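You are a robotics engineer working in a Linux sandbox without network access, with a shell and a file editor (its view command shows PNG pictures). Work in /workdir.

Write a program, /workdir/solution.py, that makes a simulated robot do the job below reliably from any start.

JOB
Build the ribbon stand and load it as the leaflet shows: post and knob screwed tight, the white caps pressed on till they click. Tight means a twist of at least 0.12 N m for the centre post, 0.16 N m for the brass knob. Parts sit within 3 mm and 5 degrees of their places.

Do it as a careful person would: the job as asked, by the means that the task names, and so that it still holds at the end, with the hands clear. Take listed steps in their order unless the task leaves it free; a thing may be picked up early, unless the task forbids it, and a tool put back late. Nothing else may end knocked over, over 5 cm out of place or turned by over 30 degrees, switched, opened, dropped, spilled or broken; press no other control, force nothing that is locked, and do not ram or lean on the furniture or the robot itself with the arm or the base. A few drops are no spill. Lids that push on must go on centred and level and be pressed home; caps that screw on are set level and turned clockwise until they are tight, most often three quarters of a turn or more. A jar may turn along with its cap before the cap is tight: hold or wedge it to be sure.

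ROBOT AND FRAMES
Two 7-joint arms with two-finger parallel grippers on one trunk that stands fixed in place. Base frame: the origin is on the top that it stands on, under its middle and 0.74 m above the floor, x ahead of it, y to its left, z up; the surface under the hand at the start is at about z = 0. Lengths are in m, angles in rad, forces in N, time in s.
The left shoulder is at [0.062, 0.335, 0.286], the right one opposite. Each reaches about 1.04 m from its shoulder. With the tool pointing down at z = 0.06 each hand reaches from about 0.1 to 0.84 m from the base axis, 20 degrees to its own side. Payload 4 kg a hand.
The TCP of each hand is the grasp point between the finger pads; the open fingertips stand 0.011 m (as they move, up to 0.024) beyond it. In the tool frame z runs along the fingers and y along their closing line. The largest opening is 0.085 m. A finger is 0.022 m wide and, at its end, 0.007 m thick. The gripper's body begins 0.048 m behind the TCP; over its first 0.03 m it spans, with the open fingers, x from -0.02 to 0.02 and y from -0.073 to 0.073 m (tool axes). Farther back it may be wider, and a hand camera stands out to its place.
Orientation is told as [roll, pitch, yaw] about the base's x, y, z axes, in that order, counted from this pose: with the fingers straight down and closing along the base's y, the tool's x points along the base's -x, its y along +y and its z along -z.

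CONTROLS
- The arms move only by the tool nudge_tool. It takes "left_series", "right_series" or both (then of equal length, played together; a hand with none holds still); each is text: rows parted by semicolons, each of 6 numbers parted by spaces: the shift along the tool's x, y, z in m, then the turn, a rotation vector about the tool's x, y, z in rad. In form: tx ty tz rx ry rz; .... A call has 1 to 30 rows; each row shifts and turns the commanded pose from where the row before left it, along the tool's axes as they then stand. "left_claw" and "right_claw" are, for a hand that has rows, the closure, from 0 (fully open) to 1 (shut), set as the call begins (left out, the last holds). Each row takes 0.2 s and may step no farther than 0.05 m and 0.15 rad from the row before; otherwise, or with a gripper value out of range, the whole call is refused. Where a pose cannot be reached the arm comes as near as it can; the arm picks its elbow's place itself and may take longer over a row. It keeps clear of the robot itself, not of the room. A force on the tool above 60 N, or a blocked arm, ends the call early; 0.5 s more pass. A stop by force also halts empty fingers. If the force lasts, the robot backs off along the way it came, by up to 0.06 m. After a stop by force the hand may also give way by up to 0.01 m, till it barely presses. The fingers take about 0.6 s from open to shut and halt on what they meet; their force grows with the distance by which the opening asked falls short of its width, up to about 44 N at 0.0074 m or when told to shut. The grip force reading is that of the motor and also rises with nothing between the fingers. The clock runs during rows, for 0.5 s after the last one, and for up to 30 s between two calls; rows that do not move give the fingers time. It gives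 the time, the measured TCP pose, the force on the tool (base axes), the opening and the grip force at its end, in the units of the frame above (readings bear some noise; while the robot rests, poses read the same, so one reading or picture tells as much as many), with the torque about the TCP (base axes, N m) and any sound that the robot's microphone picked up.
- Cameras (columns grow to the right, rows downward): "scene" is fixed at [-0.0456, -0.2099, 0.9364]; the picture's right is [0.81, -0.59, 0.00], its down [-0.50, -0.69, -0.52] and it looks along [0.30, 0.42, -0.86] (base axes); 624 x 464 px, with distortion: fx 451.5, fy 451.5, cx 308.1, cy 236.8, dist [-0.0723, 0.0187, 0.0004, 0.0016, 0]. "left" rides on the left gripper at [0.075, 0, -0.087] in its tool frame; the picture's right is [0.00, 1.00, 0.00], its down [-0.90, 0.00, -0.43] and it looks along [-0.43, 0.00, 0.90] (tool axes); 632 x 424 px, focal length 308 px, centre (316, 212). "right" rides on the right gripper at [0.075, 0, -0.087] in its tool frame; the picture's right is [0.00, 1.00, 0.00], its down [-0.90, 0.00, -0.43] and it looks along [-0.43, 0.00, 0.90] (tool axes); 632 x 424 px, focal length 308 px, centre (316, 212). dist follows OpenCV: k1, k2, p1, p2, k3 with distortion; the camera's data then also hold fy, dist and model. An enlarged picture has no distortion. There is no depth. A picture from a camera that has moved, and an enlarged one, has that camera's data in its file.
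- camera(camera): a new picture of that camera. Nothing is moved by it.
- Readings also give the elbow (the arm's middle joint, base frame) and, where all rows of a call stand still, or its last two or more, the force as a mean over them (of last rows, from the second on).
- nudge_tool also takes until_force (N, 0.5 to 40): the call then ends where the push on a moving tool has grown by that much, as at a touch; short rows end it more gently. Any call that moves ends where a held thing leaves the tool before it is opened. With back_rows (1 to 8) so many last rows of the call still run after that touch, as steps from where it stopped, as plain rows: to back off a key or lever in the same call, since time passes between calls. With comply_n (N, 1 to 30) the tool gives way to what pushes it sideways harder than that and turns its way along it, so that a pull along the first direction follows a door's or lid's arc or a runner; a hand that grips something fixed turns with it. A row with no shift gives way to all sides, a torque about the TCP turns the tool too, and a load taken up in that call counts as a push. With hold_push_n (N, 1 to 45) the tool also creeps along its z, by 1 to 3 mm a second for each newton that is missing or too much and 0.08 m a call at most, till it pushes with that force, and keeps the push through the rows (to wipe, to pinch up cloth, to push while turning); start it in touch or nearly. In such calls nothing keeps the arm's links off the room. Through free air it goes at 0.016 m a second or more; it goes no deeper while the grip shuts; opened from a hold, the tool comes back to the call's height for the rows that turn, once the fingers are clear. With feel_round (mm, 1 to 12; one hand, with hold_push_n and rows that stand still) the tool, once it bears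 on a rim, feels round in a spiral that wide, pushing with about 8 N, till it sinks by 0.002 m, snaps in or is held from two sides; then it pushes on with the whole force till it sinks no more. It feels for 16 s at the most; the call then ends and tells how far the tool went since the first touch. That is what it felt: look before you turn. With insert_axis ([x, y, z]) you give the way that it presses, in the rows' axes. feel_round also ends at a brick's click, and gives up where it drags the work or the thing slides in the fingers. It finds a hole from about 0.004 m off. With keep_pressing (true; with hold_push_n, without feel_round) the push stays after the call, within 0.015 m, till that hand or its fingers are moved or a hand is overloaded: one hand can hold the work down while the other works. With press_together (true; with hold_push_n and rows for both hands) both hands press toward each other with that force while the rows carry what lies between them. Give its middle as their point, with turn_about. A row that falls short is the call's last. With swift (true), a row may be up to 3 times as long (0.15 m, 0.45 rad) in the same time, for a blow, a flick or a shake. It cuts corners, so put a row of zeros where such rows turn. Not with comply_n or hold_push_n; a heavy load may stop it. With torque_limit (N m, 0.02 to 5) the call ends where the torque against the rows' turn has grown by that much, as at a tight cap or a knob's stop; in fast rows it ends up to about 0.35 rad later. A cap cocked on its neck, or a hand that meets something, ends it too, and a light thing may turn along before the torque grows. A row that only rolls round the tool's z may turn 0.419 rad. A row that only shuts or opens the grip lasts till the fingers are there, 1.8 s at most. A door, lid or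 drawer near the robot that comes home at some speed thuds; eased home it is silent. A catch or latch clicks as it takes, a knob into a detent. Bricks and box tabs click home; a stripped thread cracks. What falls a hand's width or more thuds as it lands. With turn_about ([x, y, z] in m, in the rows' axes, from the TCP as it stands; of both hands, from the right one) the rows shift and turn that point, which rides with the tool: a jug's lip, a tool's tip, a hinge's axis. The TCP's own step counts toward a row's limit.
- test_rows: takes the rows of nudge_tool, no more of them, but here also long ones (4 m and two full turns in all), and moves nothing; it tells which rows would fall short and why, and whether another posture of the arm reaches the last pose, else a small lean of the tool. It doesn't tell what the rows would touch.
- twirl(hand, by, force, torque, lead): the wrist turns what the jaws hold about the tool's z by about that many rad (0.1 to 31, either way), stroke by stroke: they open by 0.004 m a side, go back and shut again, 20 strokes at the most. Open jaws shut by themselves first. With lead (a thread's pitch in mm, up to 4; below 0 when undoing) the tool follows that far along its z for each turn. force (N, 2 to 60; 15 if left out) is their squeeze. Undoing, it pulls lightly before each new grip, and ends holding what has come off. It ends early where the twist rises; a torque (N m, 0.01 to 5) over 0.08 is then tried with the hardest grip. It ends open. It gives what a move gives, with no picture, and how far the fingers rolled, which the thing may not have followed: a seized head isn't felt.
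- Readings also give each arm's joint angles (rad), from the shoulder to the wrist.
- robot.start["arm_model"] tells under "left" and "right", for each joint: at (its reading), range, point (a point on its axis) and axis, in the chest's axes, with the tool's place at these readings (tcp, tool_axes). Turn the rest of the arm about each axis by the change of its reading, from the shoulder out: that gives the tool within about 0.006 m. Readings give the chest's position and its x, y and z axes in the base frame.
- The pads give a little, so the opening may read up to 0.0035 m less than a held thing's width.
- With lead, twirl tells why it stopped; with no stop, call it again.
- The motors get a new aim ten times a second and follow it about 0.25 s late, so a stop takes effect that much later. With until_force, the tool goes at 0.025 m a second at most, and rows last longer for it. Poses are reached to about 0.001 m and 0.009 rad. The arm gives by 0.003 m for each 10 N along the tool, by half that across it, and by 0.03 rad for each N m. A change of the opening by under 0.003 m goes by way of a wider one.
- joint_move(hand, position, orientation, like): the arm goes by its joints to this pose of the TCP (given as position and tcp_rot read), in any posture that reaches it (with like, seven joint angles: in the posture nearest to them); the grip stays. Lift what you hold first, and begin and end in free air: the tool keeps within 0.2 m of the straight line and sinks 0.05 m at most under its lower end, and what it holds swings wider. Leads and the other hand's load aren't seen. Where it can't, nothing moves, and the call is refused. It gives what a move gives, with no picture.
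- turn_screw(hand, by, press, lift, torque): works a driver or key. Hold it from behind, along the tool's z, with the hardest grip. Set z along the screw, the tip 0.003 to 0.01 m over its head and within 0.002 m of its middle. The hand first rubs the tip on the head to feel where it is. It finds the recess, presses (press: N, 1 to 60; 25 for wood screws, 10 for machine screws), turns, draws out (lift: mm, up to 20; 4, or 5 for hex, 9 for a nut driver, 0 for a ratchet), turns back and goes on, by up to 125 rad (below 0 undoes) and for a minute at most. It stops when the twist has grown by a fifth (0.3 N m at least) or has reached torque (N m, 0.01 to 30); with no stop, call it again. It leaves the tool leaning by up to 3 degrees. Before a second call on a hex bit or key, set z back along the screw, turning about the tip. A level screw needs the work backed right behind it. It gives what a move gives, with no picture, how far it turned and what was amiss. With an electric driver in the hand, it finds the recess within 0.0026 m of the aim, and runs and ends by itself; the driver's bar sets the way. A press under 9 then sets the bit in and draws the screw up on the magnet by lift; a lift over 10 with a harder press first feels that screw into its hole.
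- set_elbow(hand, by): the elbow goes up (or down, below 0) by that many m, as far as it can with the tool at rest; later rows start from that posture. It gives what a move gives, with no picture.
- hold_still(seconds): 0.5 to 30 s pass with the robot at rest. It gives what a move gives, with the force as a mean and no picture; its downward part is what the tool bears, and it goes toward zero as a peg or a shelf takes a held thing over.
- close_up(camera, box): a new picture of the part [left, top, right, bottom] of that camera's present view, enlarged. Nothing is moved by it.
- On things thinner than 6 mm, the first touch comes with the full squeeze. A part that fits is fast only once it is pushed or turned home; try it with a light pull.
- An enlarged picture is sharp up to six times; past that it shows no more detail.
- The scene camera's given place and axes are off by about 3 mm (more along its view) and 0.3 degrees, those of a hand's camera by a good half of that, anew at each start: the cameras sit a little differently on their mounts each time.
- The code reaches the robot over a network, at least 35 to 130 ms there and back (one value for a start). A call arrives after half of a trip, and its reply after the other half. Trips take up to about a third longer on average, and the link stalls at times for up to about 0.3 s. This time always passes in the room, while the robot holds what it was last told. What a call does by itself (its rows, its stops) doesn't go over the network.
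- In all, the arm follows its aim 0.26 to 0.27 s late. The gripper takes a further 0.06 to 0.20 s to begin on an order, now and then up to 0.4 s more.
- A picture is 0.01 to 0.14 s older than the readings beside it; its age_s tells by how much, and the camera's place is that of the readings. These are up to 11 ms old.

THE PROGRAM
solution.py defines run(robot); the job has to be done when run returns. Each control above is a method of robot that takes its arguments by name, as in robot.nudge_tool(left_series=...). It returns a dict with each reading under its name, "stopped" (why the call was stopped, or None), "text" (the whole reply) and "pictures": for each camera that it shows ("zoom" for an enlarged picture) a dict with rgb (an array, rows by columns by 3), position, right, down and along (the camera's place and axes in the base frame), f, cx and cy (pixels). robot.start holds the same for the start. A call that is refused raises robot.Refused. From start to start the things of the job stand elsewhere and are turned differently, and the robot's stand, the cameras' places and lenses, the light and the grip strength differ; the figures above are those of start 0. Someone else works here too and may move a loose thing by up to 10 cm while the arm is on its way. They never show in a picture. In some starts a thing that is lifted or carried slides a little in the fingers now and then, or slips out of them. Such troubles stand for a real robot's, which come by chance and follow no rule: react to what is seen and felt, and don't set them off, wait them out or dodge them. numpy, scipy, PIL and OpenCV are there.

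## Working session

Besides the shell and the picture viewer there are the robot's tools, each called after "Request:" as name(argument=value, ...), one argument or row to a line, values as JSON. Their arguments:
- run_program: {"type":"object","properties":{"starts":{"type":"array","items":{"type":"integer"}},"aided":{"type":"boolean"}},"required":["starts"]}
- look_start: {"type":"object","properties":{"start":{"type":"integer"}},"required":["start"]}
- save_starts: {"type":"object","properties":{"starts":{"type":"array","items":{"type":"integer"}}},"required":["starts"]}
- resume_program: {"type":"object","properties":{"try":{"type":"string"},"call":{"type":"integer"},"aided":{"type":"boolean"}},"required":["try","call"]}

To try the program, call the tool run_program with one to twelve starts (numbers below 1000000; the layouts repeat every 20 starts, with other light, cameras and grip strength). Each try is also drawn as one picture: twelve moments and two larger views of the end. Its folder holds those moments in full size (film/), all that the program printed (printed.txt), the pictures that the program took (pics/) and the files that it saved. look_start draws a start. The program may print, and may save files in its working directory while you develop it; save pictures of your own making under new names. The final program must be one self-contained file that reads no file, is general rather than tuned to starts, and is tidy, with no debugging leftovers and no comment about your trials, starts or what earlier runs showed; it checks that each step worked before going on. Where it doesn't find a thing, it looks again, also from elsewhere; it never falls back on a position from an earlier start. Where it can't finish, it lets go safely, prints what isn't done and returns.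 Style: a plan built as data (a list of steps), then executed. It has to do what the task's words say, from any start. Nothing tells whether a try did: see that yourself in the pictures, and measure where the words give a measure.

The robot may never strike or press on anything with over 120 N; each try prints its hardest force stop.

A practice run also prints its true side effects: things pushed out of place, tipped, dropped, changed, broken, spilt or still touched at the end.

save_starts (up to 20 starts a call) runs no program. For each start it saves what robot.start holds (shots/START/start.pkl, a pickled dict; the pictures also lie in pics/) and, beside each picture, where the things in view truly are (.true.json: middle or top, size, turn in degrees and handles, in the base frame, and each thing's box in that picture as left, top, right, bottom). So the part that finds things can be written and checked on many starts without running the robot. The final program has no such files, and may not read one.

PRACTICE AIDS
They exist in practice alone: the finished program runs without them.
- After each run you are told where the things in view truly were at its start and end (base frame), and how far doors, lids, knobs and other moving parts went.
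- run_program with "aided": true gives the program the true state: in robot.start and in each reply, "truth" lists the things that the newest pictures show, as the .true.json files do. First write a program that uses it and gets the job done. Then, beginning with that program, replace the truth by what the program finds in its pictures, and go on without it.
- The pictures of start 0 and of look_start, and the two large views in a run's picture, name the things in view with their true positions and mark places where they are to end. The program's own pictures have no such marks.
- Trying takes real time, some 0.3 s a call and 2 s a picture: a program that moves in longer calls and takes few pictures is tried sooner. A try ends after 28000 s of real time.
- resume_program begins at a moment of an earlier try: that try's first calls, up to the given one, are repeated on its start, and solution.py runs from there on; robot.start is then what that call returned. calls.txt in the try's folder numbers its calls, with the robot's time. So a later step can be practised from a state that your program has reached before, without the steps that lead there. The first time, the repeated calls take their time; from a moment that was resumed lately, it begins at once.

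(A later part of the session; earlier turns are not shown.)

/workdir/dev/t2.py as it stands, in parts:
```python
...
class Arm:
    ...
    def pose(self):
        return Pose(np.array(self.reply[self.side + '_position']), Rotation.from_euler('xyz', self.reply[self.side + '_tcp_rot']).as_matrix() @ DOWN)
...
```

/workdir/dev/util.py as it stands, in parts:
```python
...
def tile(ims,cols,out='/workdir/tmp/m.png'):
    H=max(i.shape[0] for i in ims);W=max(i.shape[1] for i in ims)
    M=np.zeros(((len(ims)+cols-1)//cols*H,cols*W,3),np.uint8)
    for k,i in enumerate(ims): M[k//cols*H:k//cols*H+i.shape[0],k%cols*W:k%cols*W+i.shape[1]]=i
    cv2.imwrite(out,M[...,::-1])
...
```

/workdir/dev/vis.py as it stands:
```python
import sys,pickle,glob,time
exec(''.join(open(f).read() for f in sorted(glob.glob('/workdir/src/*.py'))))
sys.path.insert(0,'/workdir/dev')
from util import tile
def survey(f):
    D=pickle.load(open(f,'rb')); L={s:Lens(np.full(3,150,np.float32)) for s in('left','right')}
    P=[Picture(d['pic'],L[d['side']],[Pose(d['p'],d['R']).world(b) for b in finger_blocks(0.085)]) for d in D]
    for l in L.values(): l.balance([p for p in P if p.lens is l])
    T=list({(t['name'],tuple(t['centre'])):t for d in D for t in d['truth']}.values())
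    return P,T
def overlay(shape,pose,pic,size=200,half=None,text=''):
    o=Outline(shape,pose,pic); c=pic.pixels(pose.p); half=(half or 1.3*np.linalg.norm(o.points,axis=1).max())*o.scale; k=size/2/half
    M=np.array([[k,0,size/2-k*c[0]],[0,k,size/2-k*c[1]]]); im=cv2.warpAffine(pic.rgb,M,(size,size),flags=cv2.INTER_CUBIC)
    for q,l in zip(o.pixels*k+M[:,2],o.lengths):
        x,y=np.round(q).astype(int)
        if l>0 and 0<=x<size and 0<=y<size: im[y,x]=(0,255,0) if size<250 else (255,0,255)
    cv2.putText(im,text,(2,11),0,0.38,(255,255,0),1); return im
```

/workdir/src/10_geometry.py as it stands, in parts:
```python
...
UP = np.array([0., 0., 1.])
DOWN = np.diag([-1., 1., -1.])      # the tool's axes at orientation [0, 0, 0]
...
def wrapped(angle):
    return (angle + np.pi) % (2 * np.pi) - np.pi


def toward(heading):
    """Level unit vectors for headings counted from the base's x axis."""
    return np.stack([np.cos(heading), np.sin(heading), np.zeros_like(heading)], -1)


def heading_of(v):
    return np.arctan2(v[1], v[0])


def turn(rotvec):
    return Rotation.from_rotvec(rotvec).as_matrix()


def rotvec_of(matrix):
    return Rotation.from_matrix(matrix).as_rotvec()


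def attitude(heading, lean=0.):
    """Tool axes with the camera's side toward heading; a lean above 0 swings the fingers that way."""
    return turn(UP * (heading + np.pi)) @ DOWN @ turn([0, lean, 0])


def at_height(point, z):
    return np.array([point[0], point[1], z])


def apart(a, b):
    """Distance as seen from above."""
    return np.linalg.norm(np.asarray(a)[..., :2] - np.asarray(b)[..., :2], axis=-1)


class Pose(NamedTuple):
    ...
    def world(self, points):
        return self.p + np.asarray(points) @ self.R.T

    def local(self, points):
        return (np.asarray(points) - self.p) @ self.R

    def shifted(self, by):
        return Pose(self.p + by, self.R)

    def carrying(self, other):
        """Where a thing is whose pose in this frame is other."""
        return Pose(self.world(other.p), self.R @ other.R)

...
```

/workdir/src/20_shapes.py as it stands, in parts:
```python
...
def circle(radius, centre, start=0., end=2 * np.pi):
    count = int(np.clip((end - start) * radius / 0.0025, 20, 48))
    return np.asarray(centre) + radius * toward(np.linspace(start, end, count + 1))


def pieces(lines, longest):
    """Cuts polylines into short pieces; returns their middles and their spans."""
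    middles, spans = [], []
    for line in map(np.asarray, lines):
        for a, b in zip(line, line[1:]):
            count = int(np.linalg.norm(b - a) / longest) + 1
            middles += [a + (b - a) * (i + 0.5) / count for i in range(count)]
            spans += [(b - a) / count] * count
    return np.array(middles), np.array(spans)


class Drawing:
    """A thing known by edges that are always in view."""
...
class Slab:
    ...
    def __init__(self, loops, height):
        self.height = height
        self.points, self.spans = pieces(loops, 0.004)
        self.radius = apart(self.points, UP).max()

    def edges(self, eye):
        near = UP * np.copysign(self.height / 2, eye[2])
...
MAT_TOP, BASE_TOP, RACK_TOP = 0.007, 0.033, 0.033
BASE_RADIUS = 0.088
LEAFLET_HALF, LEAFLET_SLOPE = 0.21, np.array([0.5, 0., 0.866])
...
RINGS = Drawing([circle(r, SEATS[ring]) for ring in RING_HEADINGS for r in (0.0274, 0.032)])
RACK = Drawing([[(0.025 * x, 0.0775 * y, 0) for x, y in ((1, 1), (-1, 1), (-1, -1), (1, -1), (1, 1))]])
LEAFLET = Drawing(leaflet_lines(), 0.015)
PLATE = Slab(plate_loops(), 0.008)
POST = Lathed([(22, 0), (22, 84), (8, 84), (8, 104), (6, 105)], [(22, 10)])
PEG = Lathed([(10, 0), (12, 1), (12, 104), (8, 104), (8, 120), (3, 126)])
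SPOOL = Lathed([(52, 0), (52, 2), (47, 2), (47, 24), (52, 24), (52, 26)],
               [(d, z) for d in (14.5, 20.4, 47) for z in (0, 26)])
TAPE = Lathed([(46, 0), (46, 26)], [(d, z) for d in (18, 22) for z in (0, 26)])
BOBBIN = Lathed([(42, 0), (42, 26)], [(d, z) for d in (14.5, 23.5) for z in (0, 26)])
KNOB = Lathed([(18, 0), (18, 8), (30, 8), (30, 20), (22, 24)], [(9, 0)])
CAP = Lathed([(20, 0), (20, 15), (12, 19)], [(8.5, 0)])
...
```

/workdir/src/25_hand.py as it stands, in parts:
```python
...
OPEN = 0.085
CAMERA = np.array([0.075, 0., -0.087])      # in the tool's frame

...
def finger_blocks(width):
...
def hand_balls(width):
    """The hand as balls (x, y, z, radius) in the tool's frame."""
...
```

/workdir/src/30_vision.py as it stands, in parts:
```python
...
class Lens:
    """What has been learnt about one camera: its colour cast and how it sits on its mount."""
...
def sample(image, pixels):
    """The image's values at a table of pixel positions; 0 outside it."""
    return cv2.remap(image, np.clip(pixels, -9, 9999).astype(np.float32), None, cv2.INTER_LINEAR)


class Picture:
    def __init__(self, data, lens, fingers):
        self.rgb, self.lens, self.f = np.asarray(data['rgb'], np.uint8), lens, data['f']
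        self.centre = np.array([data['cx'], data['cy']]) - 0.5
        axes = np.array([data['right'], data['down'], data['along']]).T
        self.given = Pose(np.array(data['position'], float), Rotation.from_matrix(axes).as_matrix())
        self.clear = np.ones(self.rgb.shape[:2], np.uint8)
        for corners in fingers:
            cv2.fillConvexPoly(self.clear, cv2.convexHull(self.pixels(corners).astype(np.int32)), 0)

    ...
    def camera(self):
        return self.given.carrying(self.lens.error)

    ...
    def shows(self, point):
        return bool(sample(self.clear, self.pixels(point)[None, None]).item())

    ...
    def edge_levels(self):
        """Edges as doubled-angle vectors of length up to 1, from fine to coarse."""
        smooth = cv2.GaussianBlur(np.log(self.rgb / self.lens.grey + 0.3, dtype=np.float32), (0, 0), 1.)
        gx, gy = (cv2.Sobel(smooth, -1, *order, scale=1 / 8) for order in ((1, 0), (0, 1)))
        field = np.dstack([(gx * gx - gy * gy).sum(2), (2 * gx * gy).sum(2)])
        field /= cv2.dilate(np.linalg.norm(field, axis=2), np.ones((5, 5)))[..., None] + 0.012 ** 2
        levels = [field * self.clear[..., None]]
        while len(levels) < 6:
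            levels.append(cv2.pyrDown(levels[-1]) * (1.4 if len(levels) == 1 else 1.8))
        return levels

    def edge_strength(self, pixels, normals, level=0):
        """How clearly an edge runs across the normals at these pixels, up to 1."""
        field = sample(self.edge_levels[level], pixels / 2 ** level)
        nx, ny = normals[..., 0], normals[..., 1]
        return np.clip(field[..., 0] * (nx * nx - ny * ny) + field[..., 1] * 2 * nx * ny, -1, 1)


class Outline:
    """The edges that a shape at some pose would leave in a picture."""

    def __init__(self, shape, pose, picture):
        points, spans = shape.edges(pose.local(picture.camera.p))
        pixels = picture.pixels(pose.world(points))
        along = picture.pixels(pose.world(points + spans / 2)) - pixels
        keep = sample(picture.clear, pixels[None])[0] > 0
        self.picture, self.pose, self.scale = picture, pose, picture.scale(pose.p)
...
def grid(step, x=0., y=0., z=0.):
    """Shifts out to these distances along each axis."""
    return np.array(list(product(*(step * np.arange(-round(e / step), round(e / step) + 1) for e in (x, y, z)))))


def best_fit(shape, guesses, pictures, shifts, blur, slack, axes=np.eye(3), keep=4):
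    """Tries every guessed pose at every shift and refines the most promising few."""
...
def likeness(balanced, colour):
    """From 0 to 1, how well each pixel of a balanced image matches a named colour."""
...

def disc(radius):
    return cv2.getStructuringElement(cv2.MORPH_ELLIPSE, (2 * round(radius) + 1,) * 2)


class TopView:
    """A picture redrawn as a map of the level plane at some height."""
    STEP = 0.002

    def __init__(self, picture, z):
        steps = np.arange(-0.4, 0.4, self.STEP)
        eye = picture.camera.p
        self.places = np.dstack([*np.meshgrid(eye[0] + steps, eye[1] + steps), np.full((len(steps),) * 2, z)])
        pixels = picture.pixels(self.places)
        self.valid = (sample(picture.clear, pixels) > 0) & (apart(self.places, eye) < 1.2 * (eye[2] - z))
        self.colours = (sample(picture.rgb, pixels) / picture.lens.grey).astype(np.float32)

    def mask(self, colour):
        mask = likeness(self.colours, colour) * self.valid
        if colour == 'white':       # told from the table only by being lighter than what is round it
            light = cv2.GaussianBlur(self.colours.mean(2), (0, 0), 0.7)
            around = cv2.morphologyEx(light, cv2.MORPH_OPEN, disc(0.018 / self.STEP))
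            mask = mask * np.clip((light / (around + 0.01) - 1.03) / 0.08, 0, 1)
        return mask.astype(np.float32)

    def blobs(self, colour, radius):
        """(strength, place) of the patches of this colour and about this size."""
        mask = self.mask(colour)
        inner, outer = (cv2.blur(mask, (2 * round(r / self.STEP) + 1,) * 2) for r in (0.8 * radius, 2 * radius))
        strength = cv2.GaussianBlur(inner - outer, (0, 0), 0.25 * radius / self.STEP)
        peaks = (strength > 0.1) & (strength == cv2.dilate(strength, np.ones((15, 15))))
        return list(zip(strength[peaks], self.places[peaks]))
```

View /workdir/tmp/m.png

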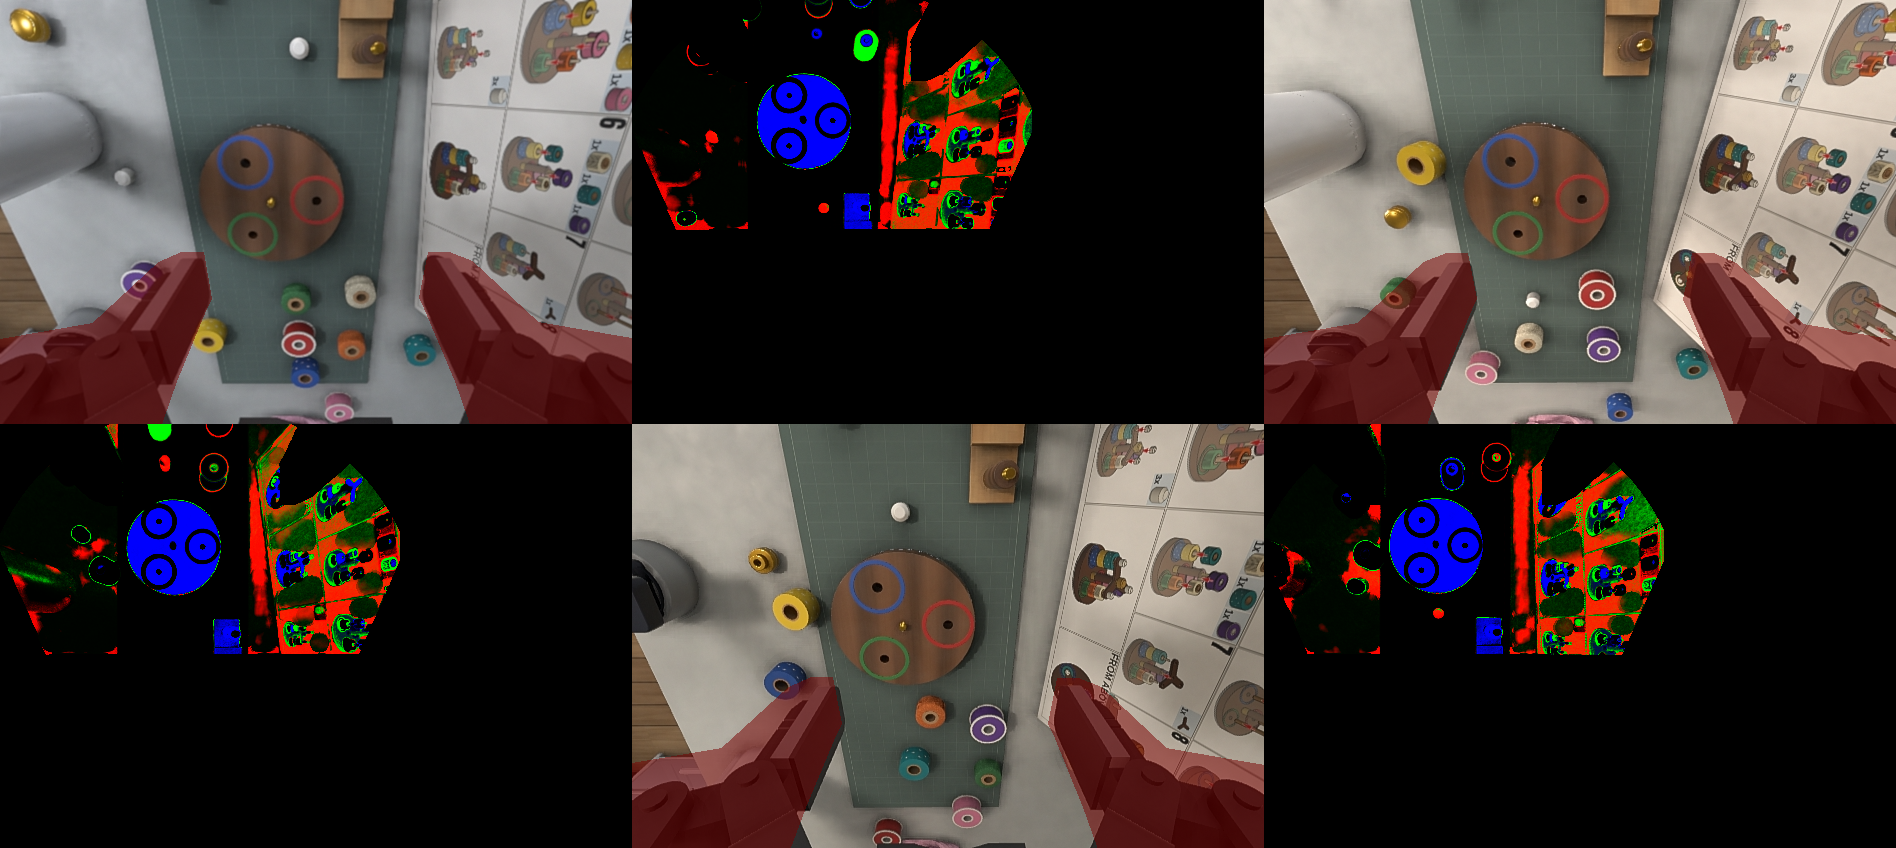

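```bash
cd /workdir && python - <<'E'
s=open('/workdir/src/30_vision.py').read()
s=s.replace('''class Picture:
''','''def edge_field(balanced):
    """The edges of an image as vectors of doubled angle and of length up to 1."""
    smooth = cv2.GaussianBlur(np.log(balanced + 0.3, dtype=np.float32), (0, 0), 1.)
    gx, gy = (cv2.Sobel(smooth, -1, *order, scale=1 / 8) for order in ((1, 0), (0, 1)))
    field = np.dstack([(gx * gx - gy * gy).sum(2), (2 * gx * gy).sum(2)])
    return field / (cv2.dilate(np.linalg.norm(field, axis=2), np.ones((5, 5)))[..., None] + 0.012 ** 2)


def edge_across(field, nx, ny):
    """How clearly, up to 1, an edge runs across the direction (nx, ny)."""
    return np.clip(field[..., 0] * (nx * nx - ny * ny) + field[..., 1] * 2 * nx * ny, -1, 1)


class Picture:
''')
a=s.index('        """Edges as doubled-angle'); b=s.index('        while len(levels) < 6')
s=s[:a]+'''        """The edge field, from fine to coarse."""
        levels = [edge_field(self.rgb / self.lens.grey) * self.clear[..., None]]
'''+s[b:]
a=s.index('        """How clearly an edge runs across the normals'); b=s.index('class Outline')
s=s[:a]+'''        return edge_across(sample(self.edge_levels[level], pixels / 2 ** level), *normals.T)


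'''+s[b:]
a=s.index('def disc(radius)')
s=s[:a]+'''class TopView:
    """A picture redrawn as a map of the level plane at some height."""
    STEP = 0.0015

    def __init__(self, picture, z=0.02):
        eye = picture.camera.p
        span = 1.1 * (eye[2] - z)
        steps = np.arange(-span, span, self.STEP)
        self.eye = eye
        self.places = np.dstack([*np.meshgrid(eye[0] + steps, eye[1] + steps), np.full((len(steps),) * 2, z)])
        pixels = picture.pixels(self.places)
        self.valid = (sample(picture.clear, pixels) > 0) & (apart(self.places, eye) < span)
        self.colours = (sample(picture.rgb, pixels) / picture.lens.grey).astype(np.float32)

    def mean(self, image, radius):
        return cv2.blur(image.astype(np.float32), (2 * round(radius / self.STEP) + 1,) * 2)

    def enclosed(self, radius):
        """From 0 to 1, how fully edges surround each place at about this distance."""
        field = edge_field(self.colours) * (self.mean(self.valid, 0.005) > 0.99)[..., None]
        near, far = 0.8 * radius / self.STEP, round(1.45 * radius / self.STEP)
        total = 0
        for out in toward(np.arange(12) * np.pi / 6)[:, :2]:
            spoke = cv2.line(np.zeros((2 * far + 1,) * 2, np.uint8),
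                             *(np.round(far + r * out).astype(int).tolist() for r in (near, far)), 1)
            total += np.log(cv2.dilate(edge_across(field, *out.tolist()), spoke).clip(0.1))
        return np.exp(total / 12)

    def blobs(self, colour, radius):
        """(strength, place) of the patches of this colour and about this size."""
        mask = likeness(self.colours, colour) * self.valid
        if colour == 'white':       # the table has the same colour, so only edges tell
            strength = 0.5 * self.mean(mask, 0.5 * radius) * self.enclosed(radius)
        else:
            strength = self.mean(mask, 0.8 * radius) - self.mean(mask, 2 * radius)
        strength = cv2.GaussianBlur(strength, (0, 0), 0.2 * radius / self.STEP)
        peaks = (strength > 0.12) & (strength == cv2.dilate(strength, np.ones((15, 15))))
        return list(zip(strength[peaks], self.places[peaks]))


'''
open('/workdir/src/30_vision.py','w').write(s)
E
cat > tmp/a.py <<'E'
exec(open('dev/vis.py').read())
ims=[]
def seeds(V,col,r):
    B=sorted([b for v in V for b in v.blobs(col,r)],key=lambda b:-b[0]); K=[]
    for s,p in B:
        if all(apart(p,q)>0.015+r*.5 for _,q in K): K.append((s,p))
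    return K
def near(P,p,n): return sorted([q for q in P if q.shows(p)],key=lambda q:apart(q.camera.p,p))[:n]
for f in sorted(glob.glob('runs/015_*/survey.pkl')):
    P,T=survey(f); t0=time.time()
    V=[TopView(p,0.02) for p in P]
    fits=[best_fit(RINGS,[Pose(at_height(p,BASE_TOP),turn(UP*a)) for a in np.arange(-1.05,1.05,0.1)],near(P,p,2),grid(0.003,0.021,0.021),0.002,np.array([.003,.003,.002,0,0,.05])) for s,p in seeds(V,'brown',.088)[:3]]
    base=max(fits,key=lambda f:f.support); t1=time.time()
    c=at_height(base.pose.p+[0.22,0,0],0)
    lf=best_fit(LEAFLET,[Pose(c,turn(UP*a)) for a in np.arange(-.5,.5,0.035)],sorted(P,key=lambda q:apart(q.camera.p,c))[:4],grid(0.008,0.12,0.2),0.004,np.array([.005,.005,.001,0,0,.03]),keep=6); t2=time.time()
    print(f[14:17],'base',base.pose.p.round(4),rotvec_of(base.pose.R)[2].round(3),[round(f.share,2) for f in fits],'leaf',lf.pose.p.round(3),rotvec_of(lf.pose.R)[2].round(2),round(lf.share,2),round(t1-t0,1),round(t2-t1,1))
    out=[]
    for s,p in seeds(V,'white',.01):
        l=lf.pose.local(p)
        if l[0]>0 and abs(l[1])<0.21+l[0]*.3: continue
        if any(apart(t['centre'],p)<0.03 for t in T if t['name'][-4:] in('pool','roll','bbin')): continue
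        G=[Pose(at_height(p,0.013),turn(toward(np.array(a))*t)) for t,a in [(0,0.),(np.pi,0.)]+[(np.pi/2,a) for a in np.arange(12)*np.pi/6]]
        N=near(P,p,3)
        if not N: continue
        ft=best_fit(CAP,G,N,grid(0.002,0.008,0.008,0.004),0.001,np.array([.003,.003,.003,.2,.2,.2]))
        out.append((ft.share,overlay(CAP,ft.pose,N[0],150,0.022,'%.2f %.2f %.3f t%d'%(s,ft.share,ft.support,np.degrees(np.arccos(ft.pose.R[2,2]))))))
        if len(out)==6: break
    ims+=[o[1] for o in out]+[np.zeros((1,1,3),np.uint8)]*(6-len(out)); print('   ',round(time.time()-t2,1))
tile(ims,12)
E
python tmp/a.py
```

```text
100 base [0.3145 0.2497 0.0371] 0.0 [np.float64(0.68), np.float64(0.13), np.float64(0.1)] leaf [0.506 0.26  0.001] 0.09 0.65 1.8 5.9
    2.1
101 base [0.3158 0.2489 0.0337] -0.0 [np.float64(0.64), np.float64(0.11), np.float64(0.11)] leaf [ 0.51   0.271 -0.001] -0.13 0.55 1.3 2.8
    2.0
103 base [ 0.316  -0.0492  0.0397] -0.0 [np.float64(0.1), np.float64(0.79), np.float64(0.12)] leaf [ 0.516 -0.011  0.   ] -0.03 0.64 1.3 3.1
    2.0
108 base [0.3145 0.1488 0.0371] -0.004 [np.float64(0.7), np.float64(0.1), np.float64(0.09)] leaf [0.513 0.106 0.001] -0.12 0.53 1.5 3.4
    2.1
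109 base [0.3144 0.15   0.0352] -0.002 [np.float64(0.71), np.float64(0.11), np.float64(0.1)] leaf [ 0.525  0.073 -0.001] 0.02 0.51 1.3 4.4
    2.4
110 base [0.2642 0.099  0.0378] 0.0 [np.float64(0.13), np.float64(0.7), np.float64(0.1)] leaf [0.477 0.07  0.001] 0.03 0.54 1.4 3.3
    1.7
112 base [0.3143 0.2495 0.0345] 0.002 [np.float64(0.12), np.float64(0.63), np.float64(0.12)] leaf [0.487 0.185 0.001] 0.01 0.56 1.1 3.2
    1.6
116 base [0.3153 0.251  0.035 ] -0.003 [np.float64(0.64), np.float64(0.09), np.float64(0.11)] leaf [ 0.524  0.268 -0.   ] -0.02 0.6 2.3 4.7
    2.8
118 base [0.314  0.2471 0.0328] -0.002 [np.float64(0.59), np.float64(0.12), np.float64(0.11)] leaf [ 0.508  0.177 -0.001] 0.04 0.5 2.0 3.6
    2.1
119 base [0.3152 0.2524 0.0359] 0.002 [np.float64(0.72), np.float64(0.07), np.float64(0.12)] leaf [ 0.528  0.283 -0.001] 0.03 0.58 1.9 3.3
    2.1
```

View /workdir/tmp/m.png

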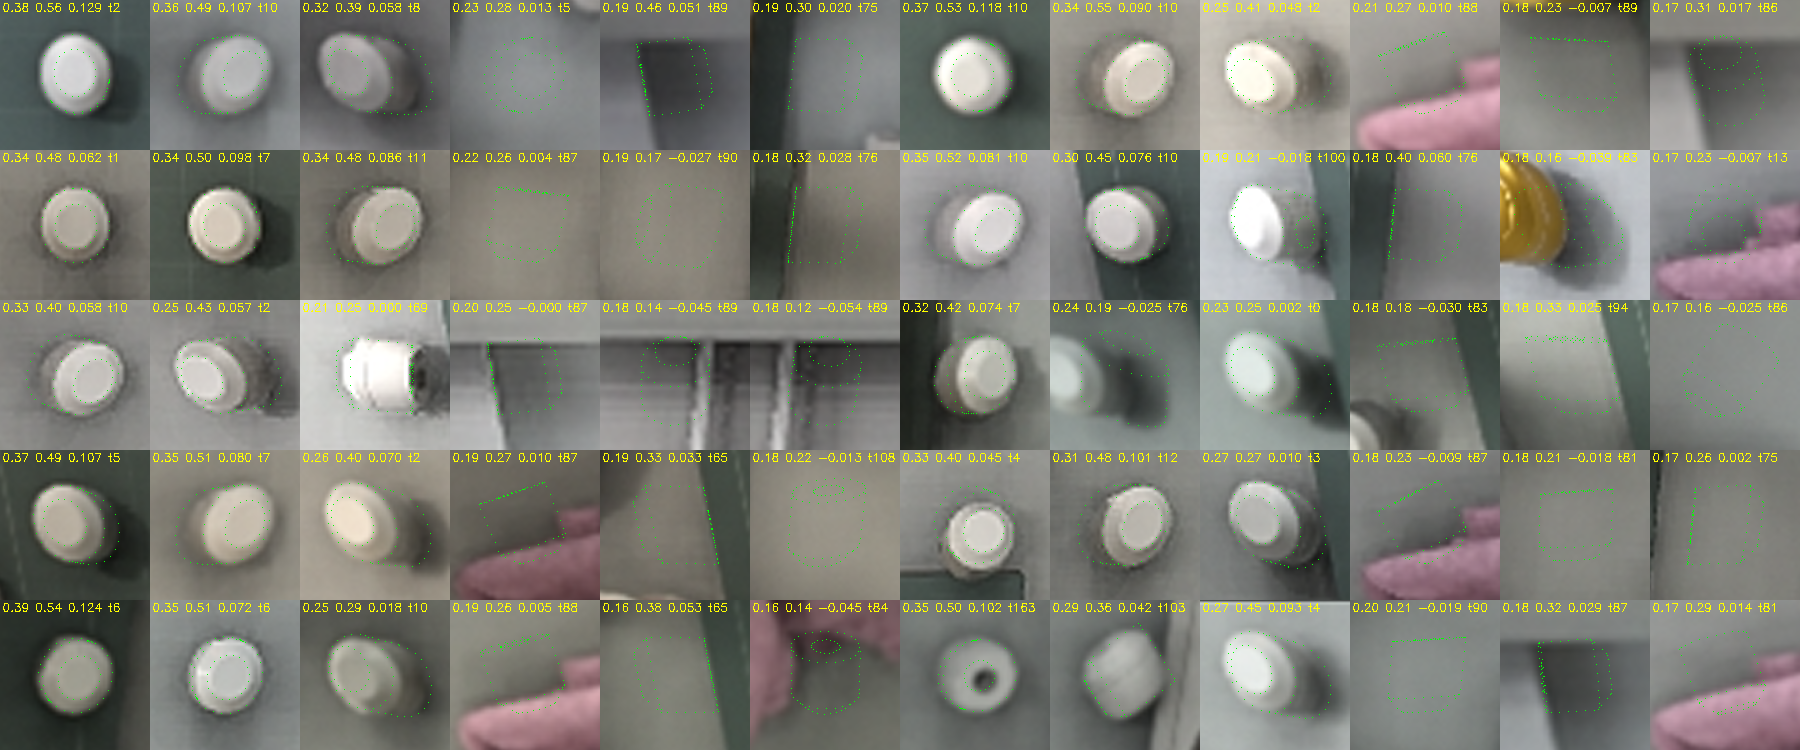

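```bash
cd /workdir && cat > src/40_room.py <<'E'
# ---------------------------------------------------------------- what is in the way

class Block(NamedTuple):
    """An obstacle: a rounded rectangle that rises from the table up to top, leaning back by slope."""
    x: float
    y: float
    top: float
    radius: float
    heading: float = 0.
    half_x: float = 0.
    half_y: float = 0.
    slope: float = 0.


def distances(points, blocks):
    """From each point (rows) to each block (columns); below 0 inside it."""
    x, y, top, radius, heading, half_x, half_y, slope = np.asarray(blocks, np.float32).T
    px, py, pz = np.atleast_2d(points).astype(np.float32).T[..., None]
    cos, sin = np.cos(heading), np.sin(heading)
    u = np.abs((px - x) * cos + (py - y) * sin - slope * pz) - half_x
    v = np.abs((py - y) * cos - (px - x) * sin) - half_y

    def outside(a, b):
        return np.sqrt(np.maximum(a, 0) ** 2 + np.maximum(b, 0) ** 2) + np.minimum(np.maximum(a, b), 0)

    return outside(outside(u, v) - radius, pz - top)


def gaps(pose, balls, blocks):
    """How far a hand at this pose stays from each block."""
    result = distances(pose.world([0, 0, -0.12]), blocks)[0] - 0.27
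    near = result < 0.04
    result[near] = (distances(pose.world(balls[:, :3]), blocks[near]) - balls[:, 3:]).min(0)
    return result


def crowding(pose, balls, blocks):
    """A cost for being near things; infinite where the hand would touch one."""
    gap = gaps(pose, balls, blocks)
    return np.inf if gap.min() < 0.001 else (np.clip(1 - gap / 0.02, 0, 1) ** 3).sum()


def in_sight(eye, point, blocks):
    return distances(point + np.linspace(0.04, 1, 40)[:, None] * (eye - point), blocks).min() > 0


def floor_under(point, blocks):
    """The height of the highest block that is below this point."""
    over = distances(at_height(point, -0.01), blocks)[0] < 0
    return blocks[over & (blocks[:, 2] < point[2]), 2].max(initial=0.)


def half_height(shape, axis):
    """How far a part with this axis reaches below its middle."""
    return (shape.radii * np.hypot(*axis[:2]) - shape.levels * axis[2]).max()


@dataclass(eq=False)
class Part:
    name: str
    kind: Kind
    colour: str
    pose: Pose = None       # of its middle, with z from foot to top; None while it is not found
    mounted: bool = False

    @property
    def shape(self):
        return self.kind.shape

    def block(self):
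        axis = self.pose.R[:, 2]
        return Block(*self.pose.p[:2], self.pose.p[2] + half_height(self.shape, -axis), self.shape.radius,
                     heading_of(axis), np.hypot(*axis[:2]) * self.shape.height / 2)

    def balls(self, held):
        """Its bulk, for keeping it clear of things while it is carried."""
        levels = np.linspace(-0.5, 0.5, 2 + int(self.shape.height / 0.03)) * self.shape.height
        points = held.world(np.concatenate([circle(self.shape.radius, UP * z)[::2] for z in levels]))
        return np.c_[points, np.zeros(len(points))]


E
cat > src/27_plan.py <<'E'
# ---------------------------------------------------------------- the plan

class Kind(NamedTuple):
    shape: object
    width: float            # where it is gripped
    grip: float             # height of the grip above its foot
    slant: float            # how far off its axis the hand may hold it for mounting
    reversible: bool = False


KINDS = {'post': Kind(POST, 0.022, 0.055, 0.06),
         'peg': Kind(PEG, 0.012, 0.080, 0.85),
         'spool': Kind(SPOOL, 0.052, 0.019, 0.7, True),
         'tape': Kind(TAPE, 0.046, 0.019, 0.7, True),
         'bobbin': Kind(BOBBIN, 0.042, 0.019, 0.7, True),
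         'plate': Kind(PLATE, 0.026, 0.008, 0.1, True),
         'knob': Kind(KNOB, 0.030, 0.014, 0.06),
         'cap': Kind(CAP, 0.020, 0.010, 0.55)}


class Step(NamedTuple):
    how: str                # the method of Job that mounts the part
    colour: str
    kind: str
    seat: str               # the middle of the base, or one of its coloured rings
    entry: float            # height above the base at which the part's foot meets what it goes on or into
    foot: float             # height above the base at which its foot ends
    torque: float = 0.      # in N m


PLAN = [
    Step('screw_on', 'brown', 'post', 'middle', 0.012, 0.000, torque=0.18),
    Step('push_home', 'wood', 'peg', 'green', 0.000, -0.020),
    Step('push_home', 'wood', 'peg', 'blue', 0.000, -0.020),
    Step('push_home', 'wood', 'peg', 'red', 0.000, -0.020),
    Step('slide_on', 'green', 'bobbin', 'green', 0.106, 0.000),
    Step('slide_on', 'blue', 'tape', 'blue', 0.106, 0.000),
    Step('slide_on', 'red', 'spool', 'red', 0.106, 0.000),
    Step('slide_on', 'orange', 'bobbin', 'green', 0.106, 0.026),
    Step('slide_on', 'yellow', 'tape', 'blue', 0.106, 0.026),
    Step('slide_on', 'pink', 'spool', 'red', 0.106, 0.026),
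    Step('slide_on', 'cream', 'bobbin', 'green', 0.106, 0.052),
    Step('slide_on', 'teal', 'tape', 'blue', 0.106, 0.052),
    Step('slide_on', 'purple', 'spool', 'red', 0.106, 0.052),
    Step('push_home', 'brown', 'plate', 'middle', 0.106, 0.084),
    Step('screw_on', 'brass', 'knob', 'middle', 0.105, 0.092, torque=0.23),
    Step('click_on', 'white', 'cap', 'green', 0.106, 0.095),
    Step('click_on', 'white', 'cap', 'blue', 0.106, 0.095),
    Step('click_on', 'white', 'cap', 'red', 0.106, 0.095),
]
THREAD_PITCH = 1.25         # mm a turn


class Mishap(Exception):
    """A step did not go as meant; it can be tried again."""


E
cat > src/50_arm.py <<'E'
# ---------------------------------------------------------------- the arms

UPPER_ARM, FOREARM, HAND_LENGTH = 0.4208, 0.3143, 0.3095
HIGHEST = 0.3               # the TCP stays at or below this height


class Arm:
    def __init__(self, robot, side):
        self.robot, self.side, self.sign = robot, side, 1 if side == 'left' else -1
        self.reply = robot.start
        chest = Pose(np.array(robot.start['chest position']), np.array(robot.start['chest axes']).T)
        first, second = robot.start['arm_model'][side]['point'][:2]
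        self.shoulder = chest.world(at_height(first, second[2]))
        self.rest = Pose(at_height(self.shoulder, 0.28) + [0.2, 0.24 * self.sign, 0], attitude(0.))
        self.lens = Lens(np.full(3, 150, np.float32))
        self.part = self.held = None        # what it holds, and that part's pose in the tool's frame
        self.clicked = False

    def reading(self, name):
        return np.array(self.reply[f'{self.side}_{name}'], float)

    @property
    def pose(self):
        return Pose(self.reading('position'), Rotation.from_euler('xyz', self.reading('tcp_rot')).as_matrix() @ DOWN)

    @property
    def width(self):
        return round(float(self.reading('gripper_width')), 3)

    def balls(self):
        hand = hand_balls(self.width)
        return hand if self.part is None else np.r_[hand, self.part.balls(self.held)]

    def joints(self, pose, roll_limit=2.75):
        """Joint angles that give this pose with the elbow up, or None where that would be strained."""
        wrist = pose.world([0, 0, -HAND_LENGTH]) - self.shoulder
        reach, swing = np.linalg.norm(wrist), heading_of(wrist)
        if not 0.255 < reach < 0.715 or abs(swing) > 2.2:
            return None
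        elbow = np.arccos((reach ** 2 - UPPER_ARM ** 2 - FOREARM ** 2) / (2 * UPPER_ARM * FOREARM))
        lift = np.arccos(wrist[2] / reach) - np.arctan2(FOREARM * np.sin(elbow), UPPER_ARM + FOREARM * np.cos(elbow))
        hand = (turn(UP * swing) @ turn([0, lift + elbow, 0])).T @ pose.R
        twist, bend, roll = heading_of(hand[:, 2]), np.arccos(min(hand[2, 2], 1)), -heading_of(hand[2])
        if not 0.35 < bend < 1.95 or abs(twist) > 1.9 or abs(roll) > roll_limit:
            return None
        return np.array([-self.sign * swing, lift, 0, elbow, self.sign * twist, bend, self.sign * roll])

    def strain(self, pose):
        """A cost for working near the arm's limits; infinite beyond them."""
        joints = self.joints(pose)
        return np.inf if joints is None else 0.1 * (joints[6] / 2.75) ** 4 + 0.3 * max(0, 1 - joints[3])

    # -- moving

    def call(self, control, **arguments):
        self.reply = getattr(self.robot, control)(**arguments)
        self.clicked |= any(sound in str(self.reply.get('heard')) for sound in ('snap', 'click'))
        return self.reply['stopped']

    def send(self, rows, width=None, **options):
        if width is not None:
            options[self.side + '_claw'] = float(np.clip(1 - width / OPEN, 0, 1))
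        for first in range(0, len(rows), 30):
            series = ';'.join(' '.join(f'{x:.6f}' for x in row) for row in rows[first:first + 30])
            stopped = self.call('nudge_tool', **{self.side + '_series': series}, **options)
            if stopped:
                return stopped
        return None

    def follow(self, poses, width=None):
        """Moves through free air, in straight lines from pose to pose."""
        rows, last = [], self.pose
        for pose in poses:
            shift, spin = pose.p - last.p, rotvec_of(last.R.T @ pose.R)
            count = int(max(np.linalg.norm(shift) / 0.045, np.linalg.norm(spin) / 0.145)) + 1
            rows += [np.r_[shift @ last.R @ turn(spin * i / count), spin] / count for i in range(count)]
            last = pose
        stopped = self.send(rows, width)
        if stopped or np.linalg.norm(self.pose.p - last.p) > 0.015:
            raise Mishap(stopped or 'the hand fell short of its aim')

    def shift(self, by):
        self.follow([self.pose.shifted(by)])

    def settle(self, goal, point=(0, 0, 0), within=0.0004):
        """Brings a point of the tool's frame to where it is at the goal, closely as seen from above."""
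        if np.linalg.norm(rotvec_of(self.pose.R.T @ goal.R)) > 0.01:
            self.follow([goal])
        for _ in range(6):
            error = goal.world(point) - self.pose.world(point)
            if np.hypot(*error[:2]) < within and abs(error[2]) < 0.002:
                break
            self.shift(error if np.linalg.norm(error) > 0.002 else 0.8 * at_height(error, 0))

    def lower(self, depth, force, step=0.0015):
        """Goes straight down; tells whether it touched something on the way."""
        count = int(max(depth, 0) / step) + 1
        row = np.r_[-UP @ self.pose.R * depth / count, 0, 0, 0]
        return bool(self.send([row] * count, until_force=force))

    def set_fingers(self, width):
        self.send([np.zeros(6)], width)

    def swing_to(self, pose):
        """Goes by the joints, which also restores the plain posture that joints() describes."""
        self.call('joint_move', hand=self.side, position=pose.p.tolist(), like=self.joints(pose).tolist(),
                  orientation=Rotation.from_matrix(pose.R @ DOWN).as_euler('xyz').tolist())

    def route(self, goal, blocks, balls):
        """Poses that lead to the goal, no higher than is needed to clear the blocks; or None."""
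        start = self.pose
        ends = [np.array([0.3, pose.p[1], pose.p[2]]) for pose in (start, goal)]
        spin = wrapped(goal.heading - start.heading)
        for via, by in product(([], ends[:1], ends[1:], ends), (spin, spin - np.copysign(2 * np.pi, spin))):
            poses = self.lifted(self.track(start, via, goal, by), blocks, balls)
            if poses:
                return poses + [goal]
        return None

    @staticmethod
    def track(start, via, goal, by):
        """Closely spaced poses from start to goal, with the heading changing by that angle."""
        corners = np.array([start.p, *via, goal.p])
        gone = np.r_[0, np.cumsum(apart(corners[1:], corners[:-1]) + 1e-6)]
        tip = rotvec_of(start.R.T @ turn(-UP * by) @ goal.R)
        count = int(max(gone[-1] / 0.025, np.hypot(by, np.linalg.norm(tip)) / 0.13)) + 2
        return [Pose(np.array([np.interp(t * gone[-1], gone, axis) for axis in corners.T]),
                     turn(UP * by * t) @ start.R @ turn(tip * t)) for t in np.linspace(0, 1, count)]

    def lifted(self, poses, blocks, balls):
        """The same poses, each raised until it is clear and within reach; None if one cannot be."""
        margin = np.minimum.reduce([gaps(end.shifted(0.03 * UP), balls, blocks) - 0.004
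                                    for end in (poses[0], poses[-1])]).clip(max=0.018)
        roll, heights = self.reading('joint angles')[6], []
        for pose in poses:
            for z in np.arange(pose.p[2], max(HIGHEST, pose.p[2]) + 0.005, 0.01):
                raised = Pose(at_height(pose.p, z), pose.R)
                joints = self.joints(raised, np.pi)
                if joints is not None and (gaps(raised, balls, blocks) >= margin).all():
                    break
            else:
                return None
            before, roll = roll, roll + wrapped(joints[6] - roll)
            if heights and abs(roll) > max(2.85, abs(before) + 0.02):
                return None
            heights.append(z)
        places = np.array([pose.p for pose in poses])
        steps_off = np.abs(np.subtract.outer(range(len(poses)), range(len(poses))))
        sloped = (np.array(heights) - 0.02 * steps_off).max(1)
        hilltop = np.minimum(np.maximum.accumulate(sloped), np.maximum.accumulate(sloped[::-1])[::-1])
        return [Pose(at_height(place, z), pose.R) for place, z, pose in zip(places, hilltop, poses)]

    # -- looking

    def picture(self, data):
        return Picture(data, self.lens, [self.pose.world(block) for block in finger_blocks(self.width)])

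    def look(self):
        return self.picture(self.robot.camera(camera=self.side)['pictures'][self.side])

    def zoom(self, points, border):
        """An enlarged picture of these points with a border round them."""
        first = self.robot.start['pictures'][self.side]
        size = np.array(first['rgb'].shape[1::-1])
        seen = self.pose.carrying(CAMERA).local(points)
        depth = np.maximum(seen[:, 2:], 0.04)
        low, high = (size / 2 + first['f'] * (seen[:, :2] + side * border) / depth for side in (-1, 1))
        box = np.r_[np.clip(low.min(0), 0, size - 40), np.clip(high.max(0), 40, size)]
        data = self.robot.close_up(camera=self.side, box=box.astype(int).tolist())['pictures']['zoom']
        shrink = min(1., 4500 * depth.mean() / data['f'])
        rgb = cv2.resize(np.asarray(data['rgb'], np.uint8), None, fx=shrink, fy=shrink, interpolation=cv2.INTER_AREA)
        return self.picture({**data, 'rgb': rgb, **{key: data[key] * shrink for key in ('f', 'cx', 'cy')}})


E
python - <<'E'
import re
s=open('/workdir/src/25_hand.py').read()
s=s.replace("CAMERA = np.array([0.075, 0., -0.087])      # in the tool's frame","CAMERA = Pose(np.array([0.075, 0., -0.087]), np.array([[0, 1, 0], [-0.903, 0, -0.43], [-0.43, 0, 0.903]]).T)")
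open('/workdir/src/25_hand.py','w').write(s)
s=open('/workdir/src/20_shapes.py').read()
s=s.replace("""        self.radius = apart(self.points, UP).max()
""","""        self.radius = apart(self.points, UP).max()
        self.radii, self.levels = np.full(2, self.radius), np.array([-height, height]) / 2
""")
s=s.replace("RACK = Drawing([[(0.025 * x, 0.0775 * y, 0) for x, y in ((1, 1), (-1, 1), (-1, -1), (1, -1), (1, 1))]])",
"""MAT = Drawing([rectangle(*MAT_HALF)], 0.02)
RACK = Drawing([rectangle(0.025, 0.075), rectangle(0.025, 0.0275)[1:] + [0, -0.1025, -0.02]])""")
s=s.replace("BASE_RADIUS = 0.088","BASE_RADIUS, MAT_HALF = 0.088, (0.135, 0.38)")
s=s.replace('''def pieces(''','''def rectangle(half_x, half_y):
    return np.array([(half_x * x, half_y * y, 0) for x, y in ((1, 1), (-1, 1), (-1, -1), (1, -1), (1, 1))])


def pieces(''')
open('/workdir/src/20_shapes.py','w').write(s)
E
```

```text
(no output)
```

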